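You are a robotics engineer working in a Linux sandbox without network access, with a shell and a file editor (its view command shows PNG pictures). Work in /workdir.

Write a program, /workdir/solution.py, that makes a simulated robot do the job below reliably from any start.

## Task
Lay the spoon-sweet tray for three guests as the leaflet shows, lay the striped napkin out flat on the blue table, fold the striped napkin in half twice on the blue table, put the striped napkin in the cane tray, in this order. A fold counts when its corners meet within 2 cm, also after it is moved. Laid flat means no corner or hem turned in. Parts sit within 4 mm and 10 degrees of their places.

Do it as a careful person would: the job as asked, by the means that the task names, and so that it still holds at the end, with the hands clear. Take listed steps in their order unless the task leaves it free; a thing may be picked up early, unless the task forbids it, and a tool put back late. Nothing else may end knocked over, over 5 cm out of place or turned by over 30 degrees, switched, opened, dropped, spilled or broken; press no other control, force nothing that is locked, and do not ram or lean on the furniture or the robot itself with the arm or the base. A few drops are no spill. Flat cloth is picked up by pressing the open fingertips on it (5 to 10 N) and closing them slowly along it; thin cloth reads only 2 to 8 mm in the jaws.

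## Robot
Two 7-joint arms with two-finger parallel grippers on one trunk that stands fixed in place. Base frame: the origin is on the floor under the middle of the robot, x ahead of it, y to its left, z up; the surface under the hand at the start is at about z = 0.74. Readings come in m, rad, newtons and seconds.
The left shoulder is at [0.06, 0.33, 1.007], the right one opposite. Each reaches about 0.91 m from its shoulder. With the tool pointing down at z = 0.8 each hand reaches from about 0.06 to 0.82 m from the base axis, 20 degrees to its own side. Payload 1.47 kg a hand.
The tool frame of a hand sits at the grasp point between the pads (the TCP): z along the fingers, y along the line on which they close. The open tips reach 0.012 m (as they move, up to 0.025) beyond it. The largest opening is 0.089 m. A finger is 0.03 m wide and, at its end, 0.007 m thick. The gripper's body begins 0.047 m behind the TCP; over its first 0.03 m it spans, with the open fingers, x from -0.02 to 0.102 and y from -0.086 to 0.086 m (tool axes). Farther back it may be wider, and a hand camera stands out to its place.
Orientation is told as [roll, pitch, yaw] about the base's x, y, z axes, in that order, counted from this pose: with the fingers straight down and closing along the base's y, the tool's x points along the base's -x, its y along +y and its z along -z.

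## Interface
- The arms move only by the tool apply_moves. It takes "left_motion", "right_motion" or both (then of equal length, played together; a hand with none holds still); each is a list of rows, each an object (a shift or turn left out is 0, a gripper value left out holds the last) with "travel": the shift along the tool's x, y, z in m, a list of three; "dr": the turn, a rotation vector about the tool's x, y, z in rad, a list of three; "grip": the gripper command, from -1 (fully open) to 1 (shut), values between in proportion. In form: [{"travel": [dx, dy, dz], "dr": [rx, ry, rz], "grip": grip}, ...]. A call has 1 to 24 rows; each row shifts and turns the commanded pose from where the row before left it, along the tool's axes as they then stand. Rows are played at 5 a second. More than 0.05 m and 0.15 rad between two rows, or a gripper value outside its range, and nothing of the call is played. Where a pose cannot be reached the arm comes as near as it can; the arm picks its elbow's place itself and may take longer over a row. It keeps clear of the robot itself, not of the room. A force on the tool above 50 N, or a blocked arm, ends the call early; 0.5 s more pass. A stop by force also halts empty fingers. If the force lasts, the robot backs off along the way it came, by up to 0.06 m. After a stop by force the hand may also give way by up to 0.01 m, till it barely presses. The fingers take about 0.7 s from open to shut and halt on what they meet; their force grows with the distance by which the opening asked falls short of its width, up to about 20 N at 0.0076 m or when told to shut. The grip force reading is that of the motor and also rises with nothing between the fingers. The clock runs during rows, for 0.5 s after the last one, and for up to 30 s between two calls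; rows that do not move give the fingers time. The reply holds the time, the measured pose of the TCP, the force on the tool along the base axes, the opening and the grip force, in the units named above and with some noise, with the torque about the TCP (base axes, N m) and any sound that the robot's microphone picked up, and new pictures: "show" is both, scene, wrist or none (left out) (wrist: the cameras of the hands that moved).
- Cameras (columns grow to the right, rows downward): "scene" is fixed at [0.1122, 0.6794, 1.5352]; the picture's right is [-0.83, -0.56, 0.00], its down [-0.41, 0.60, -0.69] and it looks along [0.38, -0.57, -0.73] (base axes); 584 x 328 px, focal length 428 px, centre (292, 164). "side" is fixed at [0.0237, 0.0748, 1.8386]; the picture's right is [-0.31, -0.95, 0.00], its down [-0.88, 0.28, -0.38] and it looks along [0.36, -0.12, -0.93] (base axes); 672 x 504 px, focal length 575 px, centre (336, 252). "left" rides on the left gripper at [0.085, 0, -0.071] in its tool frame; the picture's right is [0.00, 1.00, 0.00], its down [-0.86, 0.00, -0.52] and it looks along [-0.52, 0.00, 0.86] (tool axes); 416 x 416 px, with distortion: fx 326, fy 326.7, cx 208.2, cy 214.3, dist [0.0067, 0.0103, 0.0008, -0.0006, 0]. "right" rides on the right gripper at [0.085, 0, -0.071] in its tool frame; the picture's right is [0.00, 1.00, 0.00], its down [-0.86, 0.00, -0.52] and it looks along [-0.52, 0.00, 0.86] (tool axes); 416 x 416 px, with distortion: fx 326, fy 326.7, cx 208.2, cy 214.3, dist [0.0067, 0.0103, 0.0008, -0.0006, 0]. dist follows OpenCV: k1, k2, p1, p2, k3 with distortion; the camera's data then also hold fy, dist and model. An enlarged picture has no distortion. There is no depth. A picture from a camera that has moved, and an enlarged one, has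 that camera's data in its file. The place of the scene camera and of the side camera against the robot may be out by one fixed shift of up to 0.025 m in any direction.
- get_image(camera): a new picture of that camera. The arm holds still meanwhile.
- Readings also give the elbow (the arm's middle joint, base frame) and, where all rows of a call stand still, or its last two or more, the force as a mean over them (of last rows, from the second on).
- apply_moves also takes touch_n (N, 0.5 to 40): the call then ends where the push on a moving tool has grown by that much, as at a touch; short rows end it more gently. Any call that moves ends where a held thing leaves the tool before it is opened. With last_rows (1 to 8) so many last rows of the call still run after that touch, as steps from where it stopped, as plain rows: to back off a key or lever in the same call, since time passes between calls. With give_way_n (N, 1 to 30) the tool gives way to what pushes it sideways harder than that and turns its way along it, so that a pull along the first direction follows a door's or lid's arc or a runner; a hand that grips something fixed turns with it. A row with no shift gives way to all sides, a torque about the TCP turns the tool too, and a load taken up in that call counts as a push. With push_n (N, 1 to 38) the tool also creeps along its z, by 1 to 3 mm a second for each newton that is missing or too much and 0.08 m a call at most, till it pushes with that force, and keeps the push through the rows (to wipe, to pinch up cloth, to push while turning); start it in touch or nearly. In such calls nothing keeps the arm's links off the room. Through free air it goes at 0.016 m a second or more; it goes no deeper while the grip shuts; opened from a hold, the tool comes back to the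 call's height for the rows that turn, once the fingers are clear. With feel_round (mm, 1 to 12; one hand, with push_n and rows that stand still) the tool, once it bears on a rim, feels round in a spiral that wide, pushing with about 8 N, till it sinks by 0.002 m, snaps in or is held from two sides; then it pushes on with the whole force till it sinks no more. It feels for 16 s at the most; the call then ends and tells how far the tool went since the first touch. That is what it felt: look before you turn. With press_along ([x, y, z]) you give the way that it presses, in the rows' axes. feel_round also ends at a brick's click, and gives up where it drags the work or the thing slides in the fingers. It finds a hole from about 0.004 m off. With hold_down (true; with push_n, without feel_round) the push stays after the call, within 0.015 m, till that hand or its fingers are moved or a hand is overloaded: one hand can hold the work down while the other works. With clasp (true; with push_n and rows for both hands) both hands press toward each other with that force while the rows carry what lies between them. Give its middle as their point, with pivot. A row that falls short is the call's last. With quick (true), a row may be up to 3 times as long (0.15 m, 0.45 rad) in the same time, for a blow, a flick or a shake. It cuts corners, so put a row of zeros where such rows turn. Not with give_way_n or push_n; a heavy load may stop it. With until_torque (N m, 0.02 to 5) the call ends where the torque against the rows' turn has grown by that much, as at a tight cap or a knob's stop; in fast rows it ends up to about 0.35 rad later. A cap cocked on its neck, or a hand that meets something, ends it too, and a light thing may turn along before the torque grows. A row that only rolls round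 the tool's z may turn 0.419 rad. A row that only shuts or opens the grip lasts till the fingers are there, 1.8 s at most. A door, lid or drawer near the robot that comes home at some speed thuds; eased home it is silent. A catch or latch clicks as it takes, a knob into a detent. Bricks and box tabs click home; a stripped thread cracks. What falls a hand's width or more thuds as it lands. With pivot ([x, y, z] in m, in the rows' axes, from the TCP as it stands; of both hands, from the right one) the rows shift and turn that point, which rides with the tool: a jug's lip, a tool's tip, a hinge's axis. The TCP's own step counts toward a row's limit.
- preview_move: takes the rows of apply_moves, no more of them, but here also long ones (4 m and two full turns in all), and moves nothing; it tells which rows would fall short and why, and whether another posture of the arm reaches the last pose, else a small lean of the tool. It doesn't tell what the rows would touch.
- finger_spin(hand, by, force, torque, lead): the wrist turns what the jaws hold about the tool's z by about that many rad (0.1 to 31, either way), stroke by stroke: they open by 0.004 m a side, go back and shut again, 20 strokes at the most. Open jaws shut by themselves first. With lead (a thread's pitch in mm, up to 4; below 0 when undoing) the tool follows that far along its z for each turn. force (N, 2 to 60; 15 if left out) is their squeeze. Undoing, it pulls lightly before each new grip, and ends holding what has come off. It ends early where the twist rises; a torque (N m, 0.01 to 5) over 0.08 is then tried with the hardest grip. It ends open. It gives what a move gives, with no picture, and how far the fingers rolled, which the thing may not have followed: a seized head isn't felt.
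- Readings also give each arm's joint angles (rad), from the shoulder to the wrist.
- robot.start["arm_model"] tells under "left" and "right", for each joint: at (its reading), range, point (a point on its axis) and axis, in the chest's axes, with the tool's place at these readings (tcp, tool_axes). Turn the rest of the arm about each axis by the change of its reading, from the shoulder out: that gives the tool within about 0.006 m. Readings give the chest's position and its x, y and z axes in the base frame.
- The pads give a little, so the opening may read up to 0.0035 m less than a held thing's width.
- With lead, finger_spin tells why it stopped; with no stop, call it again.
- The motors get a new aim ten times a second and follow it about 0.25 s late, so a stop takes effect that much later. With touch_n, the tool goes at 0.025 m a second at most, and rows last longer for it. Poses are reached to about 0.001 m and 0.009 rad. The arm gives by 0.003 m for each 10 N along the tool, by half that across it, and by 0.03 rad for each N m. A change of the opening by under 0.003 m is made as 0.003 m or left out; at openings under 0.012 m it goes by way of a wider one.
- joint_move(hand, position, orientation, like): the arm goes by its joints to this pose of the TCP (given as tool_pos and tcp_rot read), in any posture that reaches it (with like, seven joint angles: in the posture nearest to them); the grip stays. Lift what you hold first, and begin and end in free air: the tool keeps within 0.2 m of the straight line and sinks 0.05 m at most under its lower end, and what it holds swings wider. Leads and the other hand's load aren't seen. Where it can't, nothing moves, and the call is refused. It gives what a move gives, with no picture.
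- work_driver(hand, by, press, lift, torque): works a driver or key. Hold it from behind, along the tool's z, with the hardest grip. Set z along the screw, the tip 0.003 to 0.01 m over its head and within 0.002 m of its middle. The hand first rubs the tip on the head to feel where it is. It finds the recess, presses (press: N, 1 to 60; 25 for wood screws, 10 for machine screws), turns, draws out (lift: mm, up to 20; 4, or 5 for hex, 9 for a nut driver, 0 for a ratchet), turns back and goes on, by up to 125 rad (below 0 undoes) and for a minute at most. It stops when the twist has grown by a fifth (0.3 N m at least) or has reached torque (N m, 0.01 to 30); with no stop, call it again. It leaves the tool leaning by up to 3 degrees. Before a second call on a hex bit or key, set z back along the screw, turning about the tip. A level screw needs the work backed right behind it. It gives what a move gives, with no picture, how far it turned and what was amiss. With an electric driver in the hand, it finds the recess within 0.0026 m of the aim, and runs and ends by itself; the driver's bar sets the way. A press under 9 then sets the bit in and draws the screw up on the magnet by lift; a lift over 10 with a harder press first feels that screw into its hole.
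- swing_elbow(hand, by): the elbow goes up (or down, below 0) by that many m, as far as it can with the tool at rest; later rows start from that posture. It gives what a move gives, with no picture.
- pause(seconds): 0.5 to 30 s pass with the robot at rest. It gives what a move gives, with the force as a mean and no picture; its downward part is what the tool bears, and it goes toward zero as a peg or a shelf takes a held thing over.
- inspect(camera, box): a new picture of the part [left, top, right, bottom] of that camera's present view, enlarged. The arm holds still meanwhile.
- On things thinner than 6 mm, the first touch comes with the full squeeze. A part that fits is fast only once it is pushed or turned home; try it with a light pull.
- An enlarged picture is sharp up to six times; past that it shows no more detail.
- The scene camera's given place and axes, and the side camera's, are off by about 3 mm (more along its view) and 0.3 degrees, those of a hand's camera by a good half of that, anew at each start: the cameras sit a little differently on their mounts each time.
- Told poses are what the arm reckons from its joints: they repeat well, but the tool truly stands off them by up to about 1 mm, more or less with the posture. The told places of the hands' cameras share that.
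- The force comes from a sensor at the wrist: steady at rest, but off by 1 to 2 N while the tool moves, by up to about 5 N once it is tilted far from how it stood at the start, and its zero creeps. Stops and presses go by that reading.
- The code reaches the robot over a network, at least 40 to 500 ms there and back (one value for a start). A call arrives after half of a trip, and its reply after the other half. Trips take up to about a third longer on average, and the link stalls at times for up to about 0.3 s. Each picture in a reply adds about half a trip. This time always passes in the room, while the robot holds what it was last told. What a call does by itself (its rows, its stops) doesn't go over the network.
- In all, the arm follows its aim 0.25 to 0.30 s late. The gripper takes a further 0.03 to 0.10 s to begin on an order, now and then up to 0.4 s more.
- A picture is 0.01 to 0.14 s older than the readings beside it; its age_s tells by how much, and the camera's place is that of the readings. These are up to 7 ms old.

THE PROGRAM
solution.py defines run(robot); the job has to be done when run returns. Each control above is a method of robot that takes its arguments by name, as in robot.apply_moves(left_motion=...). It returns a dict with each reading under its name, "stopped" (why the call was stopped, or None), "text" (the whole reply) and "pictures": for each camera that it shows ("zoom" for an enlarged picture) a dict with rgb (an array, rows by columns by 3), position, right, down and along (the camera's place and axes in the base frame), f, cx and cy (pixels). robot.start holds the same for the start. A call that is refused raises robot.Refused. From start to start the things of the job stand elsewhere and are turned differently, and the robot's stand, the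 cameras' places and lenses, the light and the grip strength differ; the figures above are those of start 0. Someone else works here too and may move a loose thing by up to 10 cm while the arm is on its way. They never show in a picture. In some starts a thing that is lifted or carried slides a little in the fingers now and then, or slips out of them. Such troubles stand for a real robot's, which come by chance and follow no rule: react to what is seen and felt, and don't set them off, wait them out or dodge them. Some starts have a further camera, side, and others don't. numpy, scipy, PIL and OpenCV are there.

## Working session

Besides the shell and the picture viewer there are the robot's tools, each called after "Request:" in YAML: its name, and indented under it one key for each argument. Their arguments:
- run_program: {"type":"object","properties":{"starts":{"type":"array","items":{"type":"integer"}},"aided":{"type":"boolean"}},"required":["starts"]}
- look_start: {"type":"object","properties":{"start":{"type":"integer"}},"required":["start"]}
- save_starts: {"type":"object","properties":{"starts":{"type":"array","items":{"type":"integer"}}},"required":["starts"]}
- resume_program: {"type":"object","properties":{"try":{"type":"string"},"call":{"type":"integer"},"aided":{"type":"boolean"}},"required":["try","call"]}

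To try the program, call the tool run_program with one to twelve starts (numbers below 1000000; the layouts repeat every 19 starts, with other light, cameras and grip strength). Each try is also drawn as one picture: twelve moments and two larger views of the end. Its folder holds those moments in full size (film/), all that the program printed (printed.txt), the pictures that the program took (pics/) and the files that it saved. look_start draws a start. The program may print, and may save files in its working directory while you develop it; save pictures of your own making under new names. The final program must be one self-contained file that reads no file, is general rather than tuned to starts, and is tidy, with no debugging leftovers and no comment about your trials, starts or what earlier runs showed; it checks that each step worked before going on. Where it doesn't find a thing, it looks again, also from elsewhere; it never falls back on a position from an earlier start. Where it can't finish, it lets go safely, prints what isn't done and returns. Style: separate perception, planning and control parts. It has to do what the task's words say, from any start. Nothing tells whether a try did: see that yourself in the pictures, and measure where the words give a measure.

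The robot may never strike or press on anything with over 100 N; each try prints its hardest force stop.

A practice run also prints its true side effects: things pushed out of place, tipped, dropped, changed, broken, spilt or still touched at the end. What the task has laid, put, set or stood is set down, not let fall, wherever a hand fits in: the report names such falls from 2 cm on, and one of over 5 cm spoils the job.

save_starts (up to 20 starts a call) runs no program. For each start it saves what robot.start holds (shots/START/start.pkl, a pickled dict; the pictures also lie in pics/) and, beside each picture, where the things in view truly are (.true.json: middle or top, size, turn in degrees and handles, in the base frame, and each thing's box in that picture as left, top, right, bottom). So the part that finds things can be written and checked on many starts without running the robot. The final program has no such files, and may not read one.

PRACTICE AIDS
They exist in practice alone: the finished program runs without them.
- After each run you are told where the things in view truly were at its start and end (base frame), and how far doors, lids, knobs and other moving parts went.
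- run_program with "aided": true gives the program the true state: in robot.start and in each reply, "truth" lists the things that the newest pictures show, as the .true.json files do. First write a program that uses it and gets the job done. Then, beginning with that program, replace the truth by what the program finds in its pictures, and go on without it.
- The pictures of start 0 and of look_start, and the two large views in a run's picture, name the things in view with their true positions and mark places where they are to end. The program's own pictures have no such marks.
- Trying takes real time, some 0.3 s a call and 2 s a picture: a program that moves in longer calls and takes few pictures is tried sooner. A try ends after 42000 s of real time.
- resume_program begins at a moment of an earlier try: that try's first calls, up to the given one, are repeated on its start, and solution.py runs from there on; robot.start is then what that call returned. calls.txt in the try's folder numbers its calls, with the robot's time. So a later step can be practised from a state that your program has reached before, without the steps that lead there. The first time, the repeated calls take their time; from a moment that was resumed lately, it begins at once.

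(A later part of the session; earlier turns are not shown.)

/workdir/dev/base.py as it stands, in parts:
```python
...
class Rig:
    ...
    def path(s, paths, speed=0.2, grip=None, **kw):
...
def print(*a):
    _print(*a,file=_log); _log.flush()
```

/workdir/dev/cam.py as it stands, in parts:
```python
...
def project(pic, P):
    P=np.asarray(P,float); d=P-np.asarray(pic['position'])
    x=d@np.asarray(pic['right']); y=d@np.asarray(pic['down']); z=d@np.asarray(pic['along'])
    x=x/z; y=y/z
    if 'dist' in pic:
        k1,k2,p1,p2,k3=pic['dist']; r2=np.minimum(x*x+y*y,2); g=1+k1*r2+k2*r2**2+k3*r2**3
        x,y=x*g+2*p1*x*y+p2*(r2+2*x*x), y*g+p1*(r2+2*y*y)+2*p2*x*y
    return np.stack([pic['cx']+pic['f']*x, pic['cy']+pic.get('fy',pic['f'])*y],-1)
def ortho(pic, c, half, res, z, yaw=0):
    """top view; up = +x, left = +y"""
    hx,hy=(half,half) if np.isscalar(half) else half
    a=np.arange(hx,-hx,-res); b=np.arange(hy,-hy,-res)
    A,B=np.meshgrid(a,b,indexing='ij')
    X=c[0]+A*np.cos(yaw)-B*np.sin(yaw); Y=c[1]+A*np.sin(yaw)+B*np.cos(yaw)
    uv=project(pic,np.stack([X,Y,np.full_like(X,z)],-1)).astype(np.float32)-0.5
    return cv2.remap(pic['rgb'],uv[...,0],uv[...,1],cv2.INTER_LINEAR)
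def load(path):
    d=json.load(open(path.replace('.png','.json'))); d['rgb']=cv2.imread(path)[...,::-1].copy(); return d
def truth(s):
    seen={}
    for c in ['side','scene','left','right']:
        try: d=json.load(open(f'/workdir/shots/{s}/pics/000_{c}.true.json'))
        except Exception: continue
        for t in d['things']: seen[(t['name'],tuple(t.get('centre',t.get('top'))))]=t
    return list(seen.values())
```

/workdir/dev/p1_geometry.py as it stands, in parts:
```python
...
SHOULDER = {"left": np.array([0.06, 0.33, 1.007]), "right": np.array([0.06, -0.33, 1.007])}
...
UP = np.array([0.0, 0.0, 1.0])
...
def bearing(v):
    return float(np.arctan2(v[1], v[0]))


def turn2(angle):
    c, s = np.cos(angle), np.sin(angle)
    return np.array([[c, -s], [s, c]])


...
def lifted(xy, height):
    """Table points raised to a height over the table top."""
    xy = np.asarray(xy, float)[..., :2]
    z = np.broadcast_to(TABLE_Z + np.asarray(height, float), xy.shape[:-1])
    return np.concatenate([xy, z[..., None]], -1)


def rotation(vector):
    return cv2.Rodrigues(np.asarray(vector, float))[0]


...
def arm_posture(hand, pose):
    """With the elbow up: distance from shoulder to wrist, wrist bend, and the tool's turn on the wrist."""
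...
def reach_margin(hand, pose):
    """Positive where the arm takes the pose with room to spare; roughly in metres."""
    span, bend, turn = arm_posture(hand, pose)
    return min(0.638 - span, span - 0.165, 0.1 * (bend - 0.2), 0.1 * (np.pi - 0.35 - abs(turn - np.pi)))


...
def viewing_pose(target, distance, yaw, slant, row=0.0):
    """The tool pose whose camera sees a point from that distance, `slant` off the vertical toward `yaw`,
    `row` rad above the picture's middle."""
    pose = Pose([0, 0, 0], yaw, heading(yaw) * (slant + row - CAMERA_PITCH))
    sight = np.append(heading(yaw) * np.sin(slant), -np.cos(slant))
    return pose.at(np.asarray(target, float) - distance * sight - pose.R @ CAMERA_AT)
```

```bash
cd /workdir; cat dev/p4_control.py; cat dev/debug.py; cat dev/build.py; cat dev/cam.py; cat dev/pk.py; cat dev/x_measure.py
```

```text
# ======================================================================================
# Control
# ======================================================================================

ROW_TIME = 0.2
ROWS_PER_CALL = 24
ROW_TURN = 0.14


def grip_command(opening):
    return float(np.clip(1 - 2 * opening / MAX_OPENING, -1, 1))


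class Arms:
    """Moves the hands along straight stretches and keeps the newest readings."""

    def __init__(self, robot):
        self.robot = robot
        self.readings = robot.start

    def pose(self, hand):
        p = np.array(self.readings[hand + "_tool_pos"])
        R = Rotation.from_euler("xyz", self.readings[hand + "_tcp_rot"]).as_matrix() @ TOOL_DOWN
        last_joint = self.readings[hand + "_joint angles"][6] * (1 if hand == "left" else -1)
        return Pose.from_axes(p, R, bearing(p - 0.2 * R[:, 2] - SHOULDER[hand]) + np.pi + last_joint)

    def opening(self, hand):
        return self.readings[hand + "_width"]

    def squeeze(self, hand):
        return self.readings[hand + "_grip_force"]

    def force(self, hand):
        return np.array(self.readings[hand + "_ft_force"])

    def play(self, rows, **options):
        """Plays rows and tells how the call ended: done, touch, lost, short or blocked."""
        self.readings = self.robot.apply_moves(**{hand + "_motion": r for hand, r in rows.items()}, **options)
        stopped = self.readings["stopped"]
        if stopped:
            return "touch" if "as was asked" in stopped else "lost" if "held" in stopped else "blocked"
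        return "short" if "out of reach" in self.readings["text"] else "done"

    def rows(self, ways, speed, opening=None):
        """Rows of equal number that take each hand through its poses."""
        tracks = {hand: [self.pose(hand)] for hand in ways}
        for goals in zip(*ways.values()):
            goals = {hand: wound(hand, goal) for hand, goal in zip(ways, goals)}
            steps = 1
            for hand, b in goals.items():
                a = tracks[hand][-1]
                steps = max(steps, dist(a.p, b.p) / (speed * ROW_TIME),
                            (abs(b.yaw - a.yaw) + dist(a.lean, b.lean)) / ROW_TURN)
            steps = int(np.ceil(steps))
            for hand, b in goals.items():
                a = tracks[hand][-1]
                tracks[hand] += [a.mix(b, (i + 1) / steps) for i in range(steps)]
        grip = {} if opening is None else {"grip": grip_command(opening)}
        return {hand: [dict(grip, travel=(a.R.T @ (b.p - a.p)).tolist(),
                            dr=Rotation.from_matrix(a.R.T @ b.R).as_rotvec().tolist())
                       for a, b in zip(track, track[1:])] for hand, track in tracks.items()}

    def follow(self, ways, speed=0.22, opening=None, **options):
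        rows = self.rows(ways, speed, opening)
        count = len(next(iter(rows.values())))
        for first in range(0, count, ROWS_PER_CALL):
            outcome = self.play({hand: r[first:first + ROWS_PER_CALL] for hand, r in rows.items()}, **options)
            if outcome != "done":
                return outcome
        return "done"

    def go(self, hand, *poses, **options):
        return self.follow({hand: poses}, **options)

    def settle(self, hand, pose, tolerance=0.0006):
        """Takes out what the joints' friction leaves of a move."""
        for _ in range(3):
            if dist(self.pose(hand).p, pose.p) < tolerance:
                break
            self.go(hand, pose)

    def set_opening(self, hands, opening, rows=2, **options):
        """Opens or shuts the jaws evenly over a number of rows."""
        ramps = {hand: np.linspace(grip_command(self.opening(hand)), grip_command(opening), rows + 1)[1:]
                 for hand in hands}
        return self.play({hand: [{"grip": float(g)} for g in ramp] for hand, ramp in ramps.items()}, **options)

    def rest(self, seconds=0.5):
        self.readings = self.robot.pause(seconds=seconds)

    def raise_elbow(self, hand):
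        """Swings the elbow back over the line from shoulder to hand if it has drifted aside."""
        pose = self.pose(hand)
        ahead = unit((pose.p - 0.247 * pose.R[:, 2] - SHOULDER[hand])[:2])
        elbow = np.array(self.readings[hand + "_elbow"]) - SHOULDER[hand]
        if abs(ahead[0] * elbow[1] - ahead[1] * elbow[0]) > 0.06:
            try:
                self.readings = self.robot.swing_elbow(hand=hand, by=0.15)
            except self.robot.Refused:
                pass

    def picture(self, hand, box=None):
        if box is None:
            return self.robot.get_image(camera=hand)["pictures"][hand]
        return self.robot.inspect(camera=hand, box=[int(round(v)) for v in box])["pictures"]["zoom"]


# ---- debug wrapper (not in the final program)
import pickle as _pk, time as _time, builtins as _bi, traceback as _tb
_log = open('log.txt', 'w'); _T0 = _time.time()
def note(*a):
    with np.printoptions(precision=4, suppress=True, linewidth=200):
        _bi.print(*[round(x, 4) if isinstance(x, float) else x for x in a], file=_log); _log.flush()
Pose.__repr__ = lambda s: 'P(%.4f %.4f h%.4f y%.2f l%.2f,%.2f)' % (s.p[0], s.p[1], s.p[2]-TABLE_Z, s.yaw, *s.lean)
class Spy:
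    def __init__(s, robot):
        s._r = robot; s.start = robot.start; s.Refused = robot.Refused; s.n = 0; s.last = robot.start; s.truth = robot.start.get('truth'); s.tag = ''
    def __getattr__(s, name):
        f = getattr(s._r, name)
        def call(**kw):
            rep = f(**kw); s.n += 1
            import sys
            fr = sys._getframe(1); chain = []
            while fr and len(chain) < 9: chain.append(fr.f_code.co_name); fr = fr.f_back
            chain = [c for c in chain if c not in ('play', 'follow', 'go', 'picture', 'run', '_run', '<module>', '_run_code', '_run_module_as_main','<listcomp>','<genexpr>')][:3]
            if 'time_s' in rep:
                s.last = rep; A = Arms(s); A.readings = rep
                hs = [h for h in HANDS if h + '_motion' in kw or kw.get('hand') == h] or (list(HANDS) if name == 'pause' else [])
                ex = [l[:30]+'..'+l[-80:] if 'reach' in l else l[:75] for l in rep['text'].split('\n') if not l.startswith(('time_s','left_','right_','chest','left joints','right joints','stops so'))]
                ex = ['touch' if 'force on the tool changed' in e else e for e in ex]
                note('  #%d t%.0f/%.0f %s' % (s.n, rep['time_s'], _time.time()-_T0, '<'.join(chain)), *['%s %r F%s w%.4f g%.0f' % (h[0].upper(), A.pose(h), str(rep[h+'_ft_force']).replace(' ',''), rep[h+'_width'], rep[h+'_grip_force']) for h in hs], *ex)
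            for k, p in rep.get('pictures', {}).items():
                s.truth = rep.get('truth')
                _pk.dump(dict(p, truth=rep.get('truth'), camera=kw.get('camera'), box=kw.get('box'), readings={a: b for a, b in s.last.items() if a.startswith(('left_', 'right_', 'time'))}, chain=chain), open('c%03d.pkl' % s.n, 'wb'))
                nap = [t for t in rep.get('truth') or [] if t['name'] == 'striped napkin']
                note('  #%d pic %s %s' % (s.n, kw.get('camera'), '<'.join(chain)), *([str(nap[0]['own_corners']).replace(' ',''), nap[0]['lies_open']] if nap and s.tag == 'cloth' else []))
            return rep
        return call
_run = run
def run(robot):
    try:
        return _run(Spy(robot))
    except Exception:
        note(_tb.format_exc()); raise
import sys,glob,re
args=sys.argv[1:]
src=''.join(open(f).read() for f in sorted(glob.glob('/workdir/dev/p[0-9]*.py')))
if 'final' in args:
    src=re.sub(r'(?m)^\s*note\(.*\)\n','',src)
else:
    for a in args: src+='\n'+open(a).read()
    src+=open('/workdir/dev/debug.py').read()
open('/workdir/solution.py','w').write(src)
compile(src,'solution.py','exec')
import numpy as np, cv2, json, pickle
def project(pic, P):
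    P=np.asarray(P,float); d=P-np.asarray(pic['position'])
    x=d@np.asarray(pic['right']); y=d@np.asarray(pic['down']); z=d@np.asarray(pic['along'])
    x=x/z; y=y/z
    if 'dist' in pic:
        k1,k2,p1,p2,k3=pic['dist']; r2=np.minimum(x*x+y*y,2); g=1+k1*r2+k2*r2**2+k3*r2**3
        x,y=x*g+2*p1*x*y+p2*(r2+2*x*x), y*g+p1*(r2+2*y*y)+2*p2*x*y
    return np.stack([pic['cx']+pic['f']*x, pic['cy']+pic.get('fy',pic['f'])*y],-1)
def ortho(pic, c, half, res, z, yaw=0):
    """top view; up = +x, left = +y"""
    hx,hy=(half,half) if np.isscalar(half) else half
    a=np.arange(hx,-hx,-res); b=np.arange(hy,-hy,-res)
    A,B=np.meshgrid(a,b,indexing='ij')
    X=c[0]+A*np.cos(yaw)-B*np.sin(yaw); Y=c[1]+A*np.sin(yaw)+B*np.cos(yaw)
    uv=project(pic,np.stack([X,Y,np.full_like(X,z)],-1)).astype(np.float32)-0.5
    return cv2.remap(pic['rgb'],uv[...,0],uv[...,1],cv2.INTER_LINEAR)
def load(path):
    d=json.load(open(path.replace('.png','.json'))); d['rgb']=cv2.imread(path)[...,::-1].copy(); return d
def truth(s):
    seen={}
    for c in ['side','scene','left','right']:
        try: d=json.load(open(f'/workdir/shots/{s}/pics/000_{c}.true.json'))
        except Exception: continue
        for t in d['things']: seen[(t['name'],tuple(t.get('centre',t.get('top'))))]=t
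    return list(seen.values())
import sys,pickle,cv2,numpy as np
out,cols,size=sys.argv[1],int(sys.argv[2]),int(sys.argv[3]); T=[]
for f in sys.argv[4:]:
    im=cv2.resize(pickle.load(open(f,'rb'))['rgb'],(size,size),interpolation=cv2.INTER_AREA if size<416 else cv2.INTER_CUBIC)
    cv2.putText(im,'/'.join(f.split('/')[-2:])[:-4],(4,14),0,0.45,(255,255,0),1); T.append(im)
while len(T)%cols: T.append(T[0]*0)
cv2.imwrite(out,np.vstack([np.hstack(T[i:i+cols]) for i in range(0,len(T),cols)])[...,::-1])
def run(robot):
    A=Arms(robot)
    T=robot.start['truth']
    def find(n): return [t for t in T if t['name']==n and 'centre' in t]
    def go(h,*P,**k):
        A.go(h,*P,**k); note('     model',np.array(arm_posture(h,A.pose(h))),A.readings[h+'_joint angles'],A.readings[h+'_elbow'])
    # gripper from two sides
    R=Pose([0.45,-0.15,0.92],-np.pi/2)
    go('right',R)
    go('left',viewing_pose([0.45,-0.15,0.96],0.33,-np.pi/2,1.5))
    for w in (0.0887,0.062,0.05,0.02,0.0):
        A.set_opening(['right'],w); A.picture('left',[58,58,358,358])
    go('right',Pose(R.p,np.pi)); A.picture('left')
    A.set_opening(['right'],0.0887)
    go('right',Pose([0.35,-0.4,1.0],-1.5))
    tr=np.array(find('serving tray')[0]['centre']); tr[2]=0.755
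    go('left',Pose([0.4,0.15,1.02],4.7))
    for yaw in (4.9,3.4,1.8,0.2):
        go('left',viewing_pose(tr,0.33,yaw,0.25,0.1)); A.picture('left')
    fb=np.array(find('fork block')[0]['centre']); fb[2]=0.795
    go('left',Pose([0.45,0.1,1.02],3.3))
    go('left',viewing_pose(fb,0.22,np.radians(192),1.0)); A.picture('left',[88,88,328,328])
    go('left',Pose([0.4,0.2,1.02],4.5))
    for n,i,yaw,z in(('fig sweet jar',0,4.4,0.774),('sweet dish',1,4.9,0.756),('guest glass',0,4.6,0.778)):
        c=np.array(find(n)[i]['centre']); note(n,c)
        P=viewing_pose(c,0.27,yaw,1.05); go('left',P.at_height(0.25),P); A.picture('left',[148,154,268,274]); go('left',P.at_height(0.25))
    c=np.array([0.49,0.03,0.775])
    P=viewing_pose(c,0.24,4.57,0.9); go('left',P.at_height(0.25),P); A.picture('left',[108,114,308,314])
    P=viewing_pose(c,0.2,4.57,0.1); go('left',P.at_height(0.25),P); A.picture('left',[128,134,288,294])
```

```bash
cd /workdir; python3 dev/pk.py v/a.png 3 416 runs/010_start0/c0{05,09,13,15,29,32}.pkl; python3 dev/pk.py v/b.png 3 416 runs/010_start0/c0{20,22,35,38,41,43}.pkl
```

```text
(no output)
```

View /workdir/v/a.png

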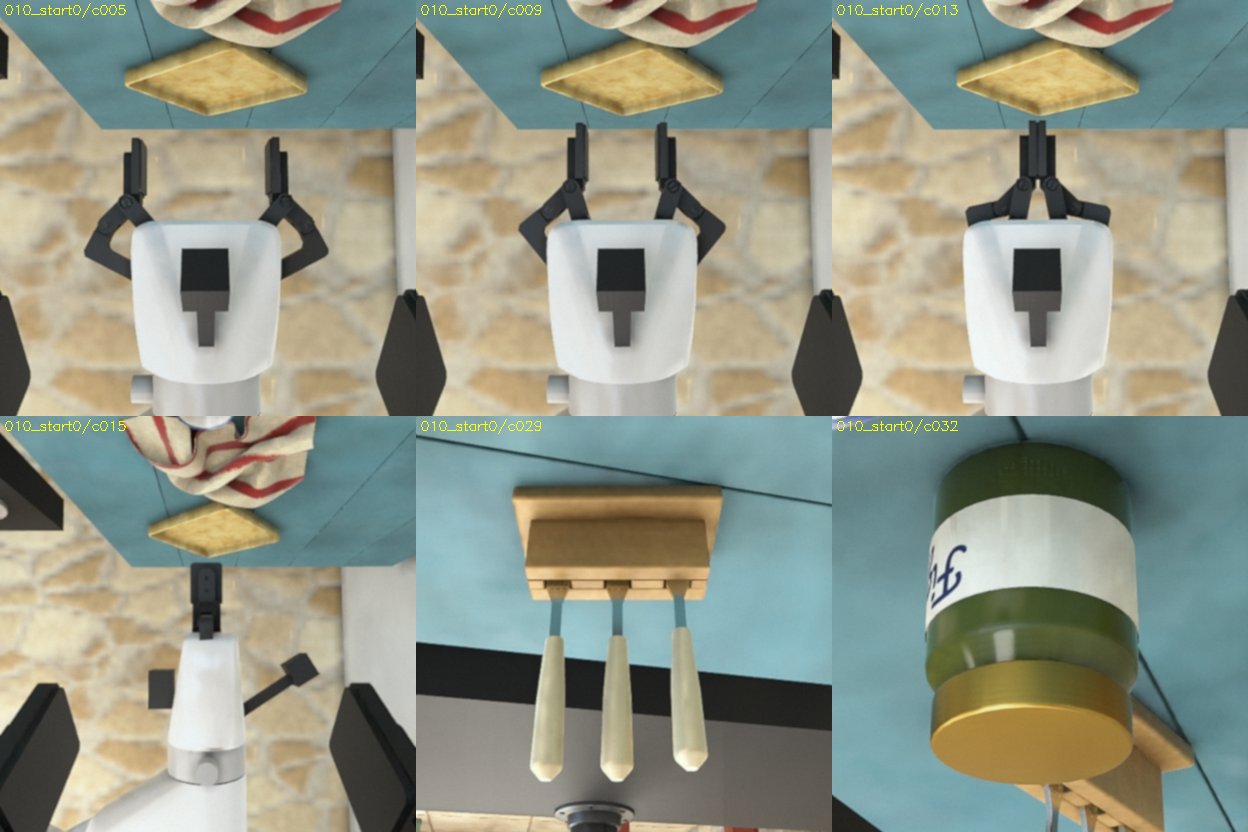

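View /workdir/v/b.png

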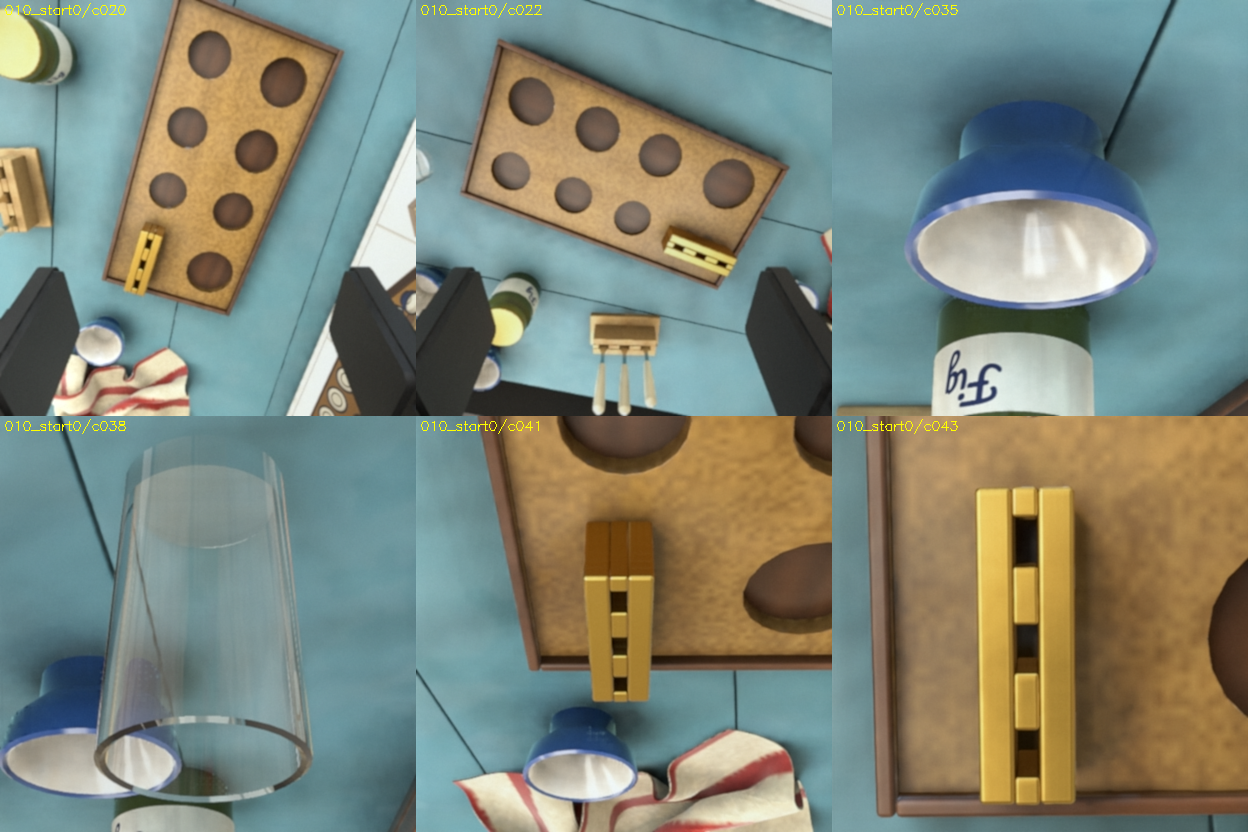

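View /workdir/start0/pics/000_side.png

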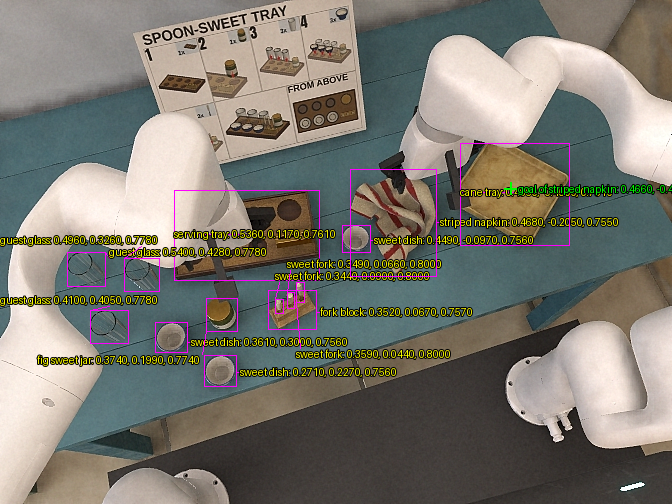

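```bash
cd /workdir; cat > dev/m1.py <<'E'
import sys; sys.path.insert(0,'dev')
from cam import *
from scipy import optimize, ndimage
np.set_printoptions(precision=4,suppress=True,linewidth=200)
pics=[pickle.load(open(f'runs/010_start0/c{n:03d}.pkl','rb')) for n in (20,22,24,26)]
for t in pics[0]['truth']: print(t)
tr=[t for t in pics[0]['truth'] if t['name']=='serving tray'][0]
T=[ortho(p,tr['centre'],(0.16,0.09),0.0004,0.752,np.radians(tr['yaw'])) for p in pics]
cv2.imwrite('v/a.png',np.hstack(T)[...,::-1])
print({k:v for k,v in pics[0].items() if k not in('rgb','truth')})
E
python3 dev/m1.py
```

```text
{'name': 'serving tray', 'centre': [0.536, 0.117, 0.761], 'size': [0.29, 0.15, 0.042], 'yaw': -98.0, 'tilt': 0, 'foot_top_z': [0.74, 0.782]}
{'name': 'guest glass', 'centre': [0.41, 0.405, 0.778], 'size': [0.048, 0.046, 0.075], 'yaw': 129.0, 'tilt': 0, 'foot_top_z': [0.74, 0.815]}
{'name': 'sweet dish', 'centre': [0.271, 0.227, 0.756], 'size': [0.058, 0.058, 0.032], 'yaw': 111.0, 'tilt': 0, 'foot_top_z': [0.74, 0.772]}
{'name': 'sweet fork', 'centre': [0.344, 0.09, 0.8], 'size': [0.011, 0.011, 0.104], 'yaw': -78.0, 'tilt': 3, 'foot_top_z': [0.748, 0.852]}
{'name': 'guest glass', 'centre': [0.54, 0.428, 0.778], 'size': [0.048, 0.046, 0.075], 'yaw': 31.0, 'tilt': 0, 'foot_top_z': [0.74, 0.815]}
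{'name': 'sweet dish', 'centre': [0.361, 0.3, 0.756], 'size': [0.058, 0.058, 0.032], 'yaw': -75.0, 'tilt': 0, 'foot_top_z': [0.74, 0.772]}
{'name': 'sweet fork', 'centre': [0.349, 0.066, 0.8], 'size': [0.011, 0.011, 0.104], 'yaw': -78.0, 'tilt': 3, 'foot_top_z': [0.748, 0.852]}
{'name': 'guest glass', 'centre': [0.496, 0.326, 0.778], 'size': [0.048, 0.046, 0.075], 'yaw': 56.0, 'tilt': 0, 'foot_top_z': [0.74, 0.815]}
{'name': 'sweet dish', 'centre': [0.449, -0.097, 0.756], 'size': [0.058, 0.058, 0.032], 'yaw': -111.0, 'tilt': 0, 'foot_top_z': [0.74, 0.772]}
{'name': 'sweet fork', 'centre': [0.359, 0.044, 0.8], 'size': [0.011, 0.011, 0.104], 'yaw': -78.0, 'tilt': 3, 'foot_top_z': [0.748, 0.852]}
{'name': 'fig sweet jar', 'centre': [0.374, 0.199, 0.774], 'size': [0.049, 0.049, 0.068], 'yaw': 131.0, 'tilt': 0, 'foot_top_z': [0.74, 0.808]}
{'name': 'striped napkin', 'centre': [0.468, -0.205, 0.755], 'corners': [[0.357, -0.154, 0.741], [0.453, -0.274, 0.755], [0.577, -0.256, 0.75], [0.526, -0.111, 0.742]], 'top_z': 0.784, 'own_corners': [[0.357, -0.154, 0.741], [0.399, -0.19, 0.741], [0.548, -0.212, 0.741], [0.526, -0.111, 0.742]], 'lies_open': 0.32}
{'name': 'blue table', 'top': [0.605, -0.05, 0.74], 'size': [1.38, 0.73], 'yaw': 90.0}
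{'name': 'cane tray', 'top': [0.466, -0.45, 0.745], 'size': [0.178, 0.178], 'yaw': 128.0}
{'name': 'cane tray', 'centre': [0.466, -0.45, 0.751], 'size': [0.19, 0.19, 0.022], 'yaw': -52.0, 'tilt': 0, 'foot_top_z': [0.74, 0.762]}
{'name': 'fork block', 'centre': [0.352, 0.067, 0.757], 'size': [0.084, 0.044, 0.034], 'yaw': -78.0, 'tilt': 0, 'foot_top_z': [0.74, 0.774]}
{'position': array([0.5216, 0.1977, 1.0737]), 'right': array([ 0.9822,  0.1879, -0.0041]), 'down': array([ 0.1778, -0.9217,  0.3448]), 'along': array([ 0.061 , -0.3393, -0.9387]), 'f': 326.0, 'cx': 208.2, 'cy': 214.3, 'fy': 326.7, 'dist': array([ 0.0067,  0.0103,  0.0008, -0.0006,  0.    ]), 'model': 'radial', 'age_s': 0.038, 'camera': 'left', 'box': None, 'readings': {'time_s': 31.1, 'left_tool_pos': [0.5334, 0.1284, 0.9891], 'left_tcp_rot': [-0.003, 0.19, -1.38], 'left_ft_force': [-0.2, -0.2, 0.1], 'left_ft_torque': [0.05, -0.02, 0.0], 'left_width': 0.0887, 'left_grip_force': 0.1, 'left_joint angles': [0.297, 0.236, 0.195, 1.672, -0.195, 1.367, 2.302], 'left_elbow': [0.1711, 0.286, 1.2799], 'right_tool_pos': [0.3501, -0.4, 0.9998], 'right_tcp_rot': [0.002, -0.002, -1.499], 'right_ft_force': [-0.1, 0.5, -0.3], 'right_ft_torque': [-0.08, -0.01, 0.0], 'right_width': 0.0887, 'right_grip_force': 0.1, 'right_joint angles': [0.958, -1.051, -0.812, 2.438, -0.682, 1.578, -1.171], 'right_elbow': [-0.045, -0.5451, 1.1842]}, 'chain': []}
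```

View /workdir/v/a.png

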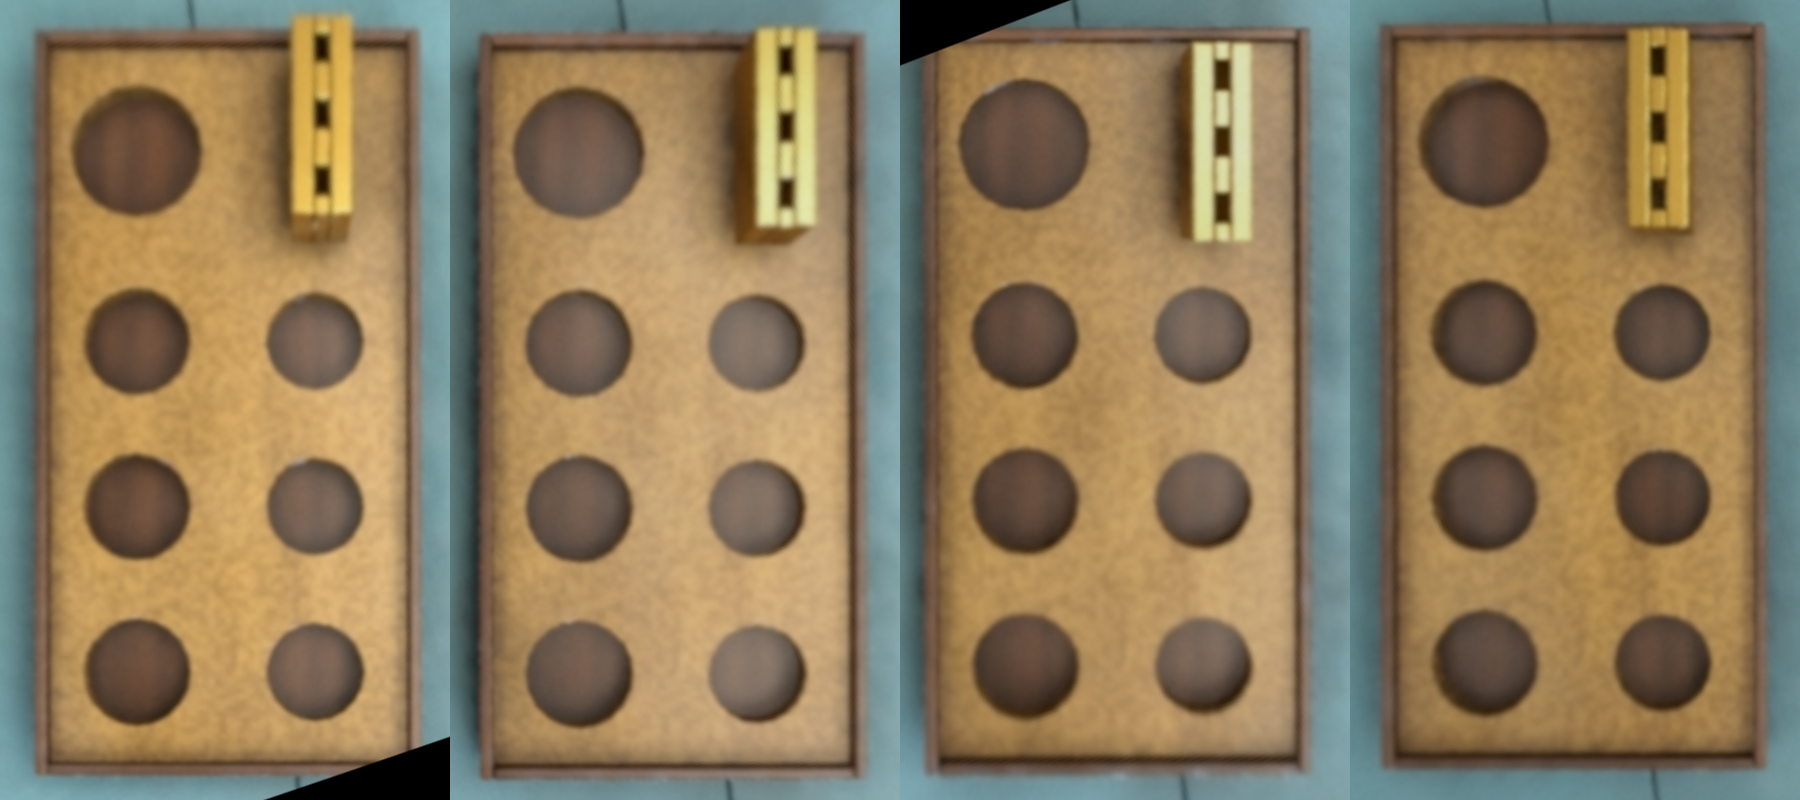

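```bash
cd /workdir; cat > dev/m1.py <<'E'
import sys; sys.path.insert(0,'dev')
from cam import *
from p1_geometry import *
np.set_printoptions(precision=4,suppress=True,linewidth=200)
pics=[pickle.load(open(f'runs/010_start0/c{n:03d}.pkl','rb')) for n in (20,22,24,26)]
c0=np.array([0.536,0.117]); y0=np.radians(-98)
P0=np.array([[0.101,0.036,0.0256],[0.025,0.036,0.021],[-0.041,0.036,0.021],[-0.107,0.036,0.021],[0.025,-0.035,0.019],[-0.041,-0.035,0.019],[-0.107,-0.035,0.019]])
def ray(p,uv):
    K=np.array([[p['f'],0,p['cx']],[0,p.get('fy',p['f']),p['cy']],[0,0,1]])
    n=cv2.undistortPoints(np.asarray(uv,float).reshape(-1,1,2),K,np.array(p.get('dist',[0]*5),float)).reshape(-1,2)
    return np.c_[n,np.ones(len(n))]
obs=[]
for i,p in enumerate(pics):
    g=p['rgb'].astype(np.float32); g=g[...,0]+g[...,1]-g[...,2]
    for k,(a,b,r) in enumerate(P0):
        c=c0+turn2(y0)@[a,b]; th=np.linspace(0,2*np.pi,48,endpoint=False); rr=r+np.linspace(-0.006,0.006,61)
        X=c+rr[None,:,None]*np.stack([np.cos(th),np.sin(th)],-1)[:,None]
        uv=project(p,lifted(X,0.012))
        v=ndimage.map_coordinates(g,[uv[...,1]-0.5,uv[...,0]-0.5],order=3)
        d=ndimage.gaussian_filter1d(v,3,axis=1,order=1); j=d.argmax(1)
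        obs.append((i,k,ray(p,uv[np.arange(48),j])))
def res(x,mode):
    t,w=x[:3],x[3:6]; z=x[6]; G=x[7:].reshape(7,3); out=[]
    for i,k,d in obs:
        p=pics[i]; C=np.array([p['right'],p['down'],p['along']]).T
        o=p['position']+C@t; D=d@(C@rotation(w)).T
        X=o+D*((z-o[2])/D[:,2])[:,None]
        q=(X[:,:2]-c0)@turn2(y0)
        out.append(np.linalg.norm(q-G[k,:2],axis=1)-G[k,2])
    return np.concatenate(out+[t*0.3,w*0.15])*1000
x0=np.r_[np.zeros(6),0.752,P0.ravel()]
s=optimize.least_squares(res,x0,args=(0,),loss='soft_l1',f_scale=0.3,x_scale=0.001)
print(s.x[:3]*1000,np.degrees(s.x[3:6]),s.x[6]); print(s.x[7:].reshape(7,3)); print(np.std(s.fun),np.median(abs(s.fun)))
r=s.fun[:-6].reshape(4,7,48); th=np.linspace(0,2*np.pi,48,endpoint=False)
for i in range(4): print(2*(r[i]*np.cos(th)).mean(),2*(r[i]*np.sin(th)).mean(),r[i].mean())
J=s.jac; print('sd',np.sqrt(np.diag(np.linalg.inv(J.T@J)))[:8]*0.2*1000)
pickle.dump(s.x,open('v/cal0.pkl','wb'))
E
python3 dev/m1.py
```

```text
[ 1.5695 -0.9925 14.211 ] [-0.1691  0.0144  0.0352] 0.7506168216668425
[[ 0.0973  0.0364  0.0251]
 [ 0.0239  0.0364  0.0203]
 [-0.0398  0.0362  0.0203]
 [-0.1033  0.0362  0.0203]
 [ 0.024  -0.0322  0.0185]
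 [-0.0396 -0.0322  0.0185]
 [-0.1032 -0.0323  0.0185]]
0.22799653660231872 0.12342143399776857
-0.1138605036144485 0.10585819079886867 -0.03830275769741656
-0.061864478348987104 -0.18427146520763701 0.1099358725363051
0.14616037182336933 -0.0044362433251557256 0.00111619976412829
0.02565899664364338 0.09294705847683707 -0.06919450350866035
sd [0.1792 0.9089 2.6672 0.46   0.6451 1.3151 3.9773 1.6316]
```

```bash
cd /workdir; sed -i 's/t\*0.3,w\*0.15/t*[0.3,0.3,3],w*0.15/' dev/m1.py; python3 dev/m1.py
cat > dev/m2.py <<'E'
import sys; sys.path.insert(0,'dev')
from cam import *
from p1_geometry import *
x=pickle.load(open('v/cal0.pkl','rb'))
def cal(n,d='010_start0'):
    p=pickle.load(open(f'runs/{d}/c{n:03d}.pkl','rb'))
    C=np.array([p['right'],p['down'],p['along']]).T
    p['position']=p['position']+C@x[:3]; C=C@rotation(x[3:6]); p['right'],p['down'],p['along']=C.T
    return p
def plane(p,o,a,b,ha,hb,res,step=0.01):
    """picture on the plane o + s a (right) + t b (up), with a grid"""
    S,T=np.meshgrid(np.arange(-ha,ha,res),np.arange(hb,-hb,-res))
    uv=project(p,np.array(o)+S[...,None]*a+T[...,None]*b).astype(np.float32)-0.5
    im=cv2.remap(p['rgb'],uv[...,0],uv[...,1],cv2.INTER_CUBIC); ov=im.copy()
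    for k in range(-30,31):
        u=int(round((k*step+ha)/res)); v=int(round((hb-k*step)/res)); col=(255,0,0) if k==0 else (255,255,0) if k%5==0 else (255,255,255)
        cv2.line(ov,(u,0),(u,5000),col,1); cv2.line(ov,(0,v),(5000,v),col,1)
    return cv2.addWeighted(im,0.7,ov,0.3,0)
if __name__=='__main__':
    T=[]
    for n in (5,7,9,13):
        p=cal(n); o=np.array(p['readings']['right_tool_pos']); print(o,p['readings']['right_width'])
        T.append(plane(p,o+[0,0,0.02],np.array([1.,0,0]),UP,0.1,0.06,0.0003))
    cv2.imwrite('v/a.png',np.vstack([np.hstack(T[:2]),np.hstack(T[2:])])[...,::-1])
E
python3 dev/m2.py
```

```text
[ 1.4385 -1.3677  0.0189] [-0.1688  0.0498  0.0508] 0.7429685978313064
[[ 0.1039  0.0388  0.0267]
 [ 0.0255  0.0387  0.0217]
 [-0.0424  0.0386  0.0217]
 [-0.1103  0.0385  0.0217]
 [ 0.0256 -0.0344  0.0197]
 [-0.0423 -0.0345  0.0197]
 [-0.1102 -0.0345  0.0197]]
0.20655625942089517 0.12735975196141203
-0.06356151735997957 0.1171440108557182 -0.03656823937105093
-0.09430878480097912 -0.19446293286470606 0.11980153949886282
0.17055156285019862 0.022493779230364247 0.0018198051106029709
-0.018021123939573627 0.06117264644039673 -0.07324214617558505
sd [0.1923 1.0789 0.0684 0.4366 0.6561 1.4044 4.4179 1.2825]
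[ 0.4497 -0.1503  0.9198] 0.0887
[ 0.4497 -0.1503  0.9198] 0.062
[ 0.4497 -0.1503  0.9198] 0.0499
[ 0.4497 -0.1503  0.9198] 0.0
```

View /workdir/v/a.png

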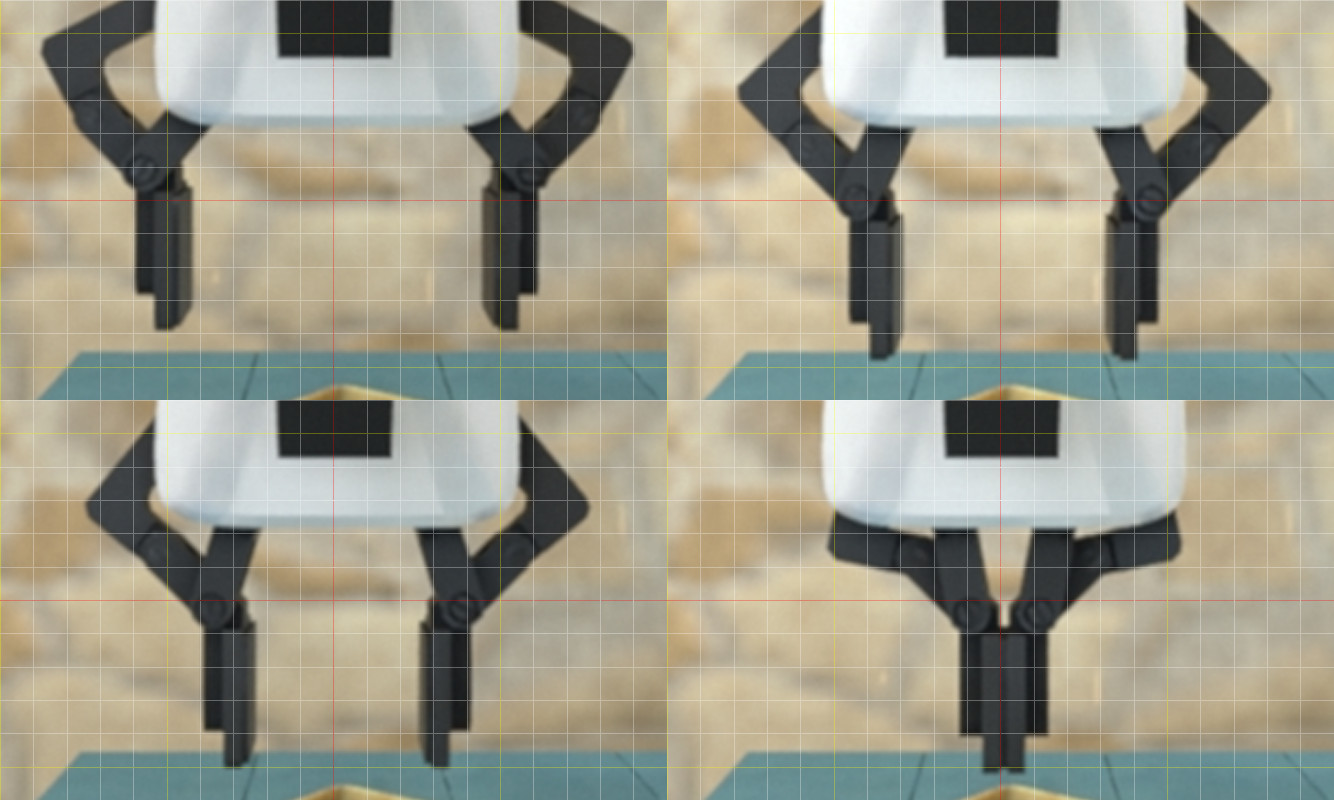

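```bash
cd /workdir; cat > dev/m3.py <<'E'
import sys; sys.path.insert(0,'dev')
from cam import *
from p1_geometry import *
np.set_printoptions(precision=3,suppress=True,linewidth=200)
for s in list(range(19))+[22,41,60]:
    T=truth(s); st=pickle.load(open(f'shots/{s}/start.pkl','rb'))
    lf=[t for t in T if 'leaf' in t['name']]; tr=[t for t in T if t['name']=='serving tray' and 'centre' in t]
    print(s,np.array(st['left_tool_pos']),np.array(st['right_tool_pos']),np.array(st['chest position']),[(t['centre'][:2],t['yaw']) for t in tr[:1]+lf[:1]])
print(lf)
E
python3 dev/m3.py
```

```text
0 [0.364 0.145 1.081] [ 0.418 -0.199  1.021] [-0.     0.     1.007] [([0.536, 0.117], -98.0)]
1 [0.456 0.277 1.036] [ 0.43  -0.17   1.047] [-0.     0.     1.007] [([0.639, 0.168], -98.0)]
2 [0.433 0.358 1.014] [ 0.445 -0.126  1.03 ] [ 0.    -0.     1.007] [([0.552, 0.145], -79.0)]
3 [0.363 0.288 1.086] [ 0.386 -0.068  1.084] [ 0.    -0.     1.007] [([0.547, 0.307], 179.0)]
4 [0.447 0.256 1.074] [ 0.376 -0.112  1.067] [ 0.    -0.     1.007] [([0.659, 0.162], -85.0)]
5 [0.396 0.24  1.052] [ 0.453 -0.097  1.014] [-0.     0.     1.007] [([0.5, 0.161], -88.0)]
6 [0.456 0.268 1.053] [ 0.426 -0.18   1.078] [ 0.    -0.     1.007] [([0.587, 0.133], 97.0)]
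7 [0.423 0.188 1.028] [ 0.433 -0.164  1.015] [ 0.    -0.     1.007] [([0.59, 0.126], -176.0)]
8 [0.374 0.272 1.077] [ 0.46  -0.049  0.995] [-0.    -0.     1.007] [([0.651, 0.208], 82.0)]
9 [0.425 0.183 1.004] [ 0.439 -0.146  1.036] [ 0.    -0.     1.007] [([0.475, 0.11], 83.0), ([0.767, 0.158], -94.0)]
10 [0.48  0.235 1.003] [ 0.433 -0.163  0.998] [-0.    -0.     1.007] [([0.49, 0.172], 93.0), ([0.756, 0.09], -87.0)]
11 [0.388 0.053 1.091] [ 0.4   -0.232  1.073] [0.    0.    1.007] [([0.482, 0.072], 94.0), ([0.734, 0.01], -100.0)]
12 [0.446 0.388 0.992] [ 0.457 -0.074  1.01 ] [ 0.    -0.     1.007] [([0.576, 0.188], -91.0)]
13 [0.438 0.151 1.036] [ 0.428 -0.176  1.005] [-0.     0.     1.007] [([0.46, 0.054], -85.0), ([0.751, 0.151], -88.0)]
14 [0.254 0.68  0.987] [ 0.389 -0.049  1.058] [-0.    -0.     1.007] [([0.49, 0.22], -82.0)]
15 [0.433 0.165 1.018] [ 0.439 -0.147  0.997] [0.    0.    1.007] [([0.658, 0.056], -92.0)]
16 [0.408 0.219 1.045] [ 0.375 -0.113  1.079] [-0.     0.     1.007] [([0.589, 0.185], -93.0)]
17 [0.394 0.244 1.061] [ 0.382 -0.085  1.084] [0.    0.    1.007] [([0.507, 0.156], -95.0), ([0.745, 0.095], -90.0)]
18 [0.412 0.21  1.089] [ 0.424 -0.186  1.065] [-0.    -0.     1.007] [([0.61, 0.044], -83.0)]
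22 [0.493 0.388 0.989] [ 0.458 -0.066  1.014] [ 0.    -0.     1.007] [([0.547, 0.307], 179.0), ([0.847, 0.203], -81.0)]
41 [0.497 0.378 1.016] [ 0.389 -0.053  1.058] [0.    0.    1.007] [([0.547, 0.307], 179.0), ([0.847, 0.203], -81.0)]
60 [0.443 0.298 0.998] [ 0.449 -0.111  1.018] [0.    0.    1.007] [([0.547, 0.307], 179.0)]
[]
```

```bash
cd /workdir; cat > dev/m3.py <<'E'
import sys; sys.path.insert(0,'dev')
from p1_geometry import *
np.set_printoptions(precision=3,suppress=True,linewidth=200)
for hand,pts in (('left',[(0.36,0.08),(0.62,0.08),(0.62,0.32),(0.36,0.32),(0.36,0.55),(0.62,0.55)]),('right',[(0.38,-0.18),(0.62,-0.18),(0.62,-0.45),(0.38,-0.45)])):
    for t in pts:
        for slant in (0.0,0.15,0.3):
            yaw=bearing(np.array(t)-SHOULDER[hand][:2])+np.pi
            P=viewing_pose(lifted(t,0),0.47,yaw,slant,0.08)
            print(hand,t,slant,P.p,np.array(arm_posture(hand,P)),round(reach_margin(hand,P),3))
E
python3 dev/m3.py
```

```text
left (0.36, 0.08) 0.0 [0.326 0.108 1.109] [0.334 1.031 3.142] 0.083
left (0.36, 0.08) 0.15 [0.369 0.073 1.111] [0.405 1.132 3.142] 0.093
left (0.36, 0.08) 0.3 [0.411 0.037 1.105] [0.475 1.276 3.142] 0.108
left (0.62, 0.08) 0.0 [0.58  0.098 1.109] [0.486 0.867 3.142] 0.067
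left (0.62, 0.08) 0.15 [0.63  0.075 1.111] [0.571 1.169 3.142] 0.067
left (0.62, 0.08) 0.3 [0.681 0.053 1.105] [0.654 1.714 3.142] -0.016
left (0.62, 0.32) 0.0 [0.576 0.321 1.109] [0.444 0.86  3.142] 0.066
left (0.62, 0.32) 0.15 [0.631 0.32  1.111] [0.528 1.112 3.142] 0.091
left (0.62, 0.32) 0.3 [0.687 0.319 1.105] [0.609 1.432 3.142] 0.029
left (0.36, 0.32) 0.0 [0.316 0.321 1.109] [0.299 1.255 3.142] 0.105
left (0.36, 0.32) 0.15 [0.371 0.32  1.111] [0.355 1.259 3.142] 0.106
left (0.36, 0.32) 0.3 [0.427 0.318 1.105] [0.415 1.322 3.142] 0.112
left (0.36, 0.55) 0.0 [0.324 0.524 1.109] [0.325 1.07  3.142] 0.087
left (0.36, 0.55) 0.15 [0.369 0.557 1.111] [0.393 1.151 3.142] 0.095
left (0.36, 0.55) 0.3 [0.414 0.589 1.105] [0.462 1.279 3.142] 0.108
left (0.62, 0.55) 0.0 [0.579 0.534 1.109] [0.476 0.863 3.142] 0.066
left (0.62, 0.55) 0.15 [0.63  0.554 1.111] [0.562 1.153 3.142] 0.076
left (0.62, 0.55) 0.3 [0.682 0.574 1.105] [0.644 1.608 3.142] -0.006
right (0.38, -0.18) 0.0 [ 0.34  -0.199  1.109] [0.317 1.112 3.142] 0.091
right (0.38, -0.18) 0.15 [ 0.39  -0.175  1.111] [0.383 1.174 3.142] 0.097
right (0.38, -0.18) 0.3 [ 0.44  -0.152  1.105] [0.449 1.286 3.142] 0.109
right (0.62, -0.18) 0.0 [ 0.577 -0.191  1.109] [0.459 0.859 3.142] 0.066
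right (0.62, -0.18) 0.15 [ 0.631 -0.177  1.111] [0.544 1.129 3.142] 0.093
right (0.62, -0.18) 0.3 [ 0.684 -0.163  1.105] [0.625 1.491 3.142] 0.013
right (0.62, -0.45) 0.0 [ 0.577 -0.441  1.109] [0.454 0.859 3.142] 0.066
right (0.62, -0.45) 0.15 [ 0.631 -0.452  1.111] [0.538 1.122 3.142] 0.092
right (0.62, -0.45) 0.3 [ 0.685 -0.464  1.105] [0.619 1.468 3.142] 0.019
right (0.38, -0.45) 0.0 [ 0.338 -0.434  1.109] [0.312 1.141 3.142] 0.094
right (0.38, -0.45) 0.15 [ 0.391 -0.454  1.111] [0.376 1.19  3.142] 0.099
right (0.38, -0.45) 0.3 [ 0.442 -0.473  1.105] [0.441 1.291 3.142] 0.109
```

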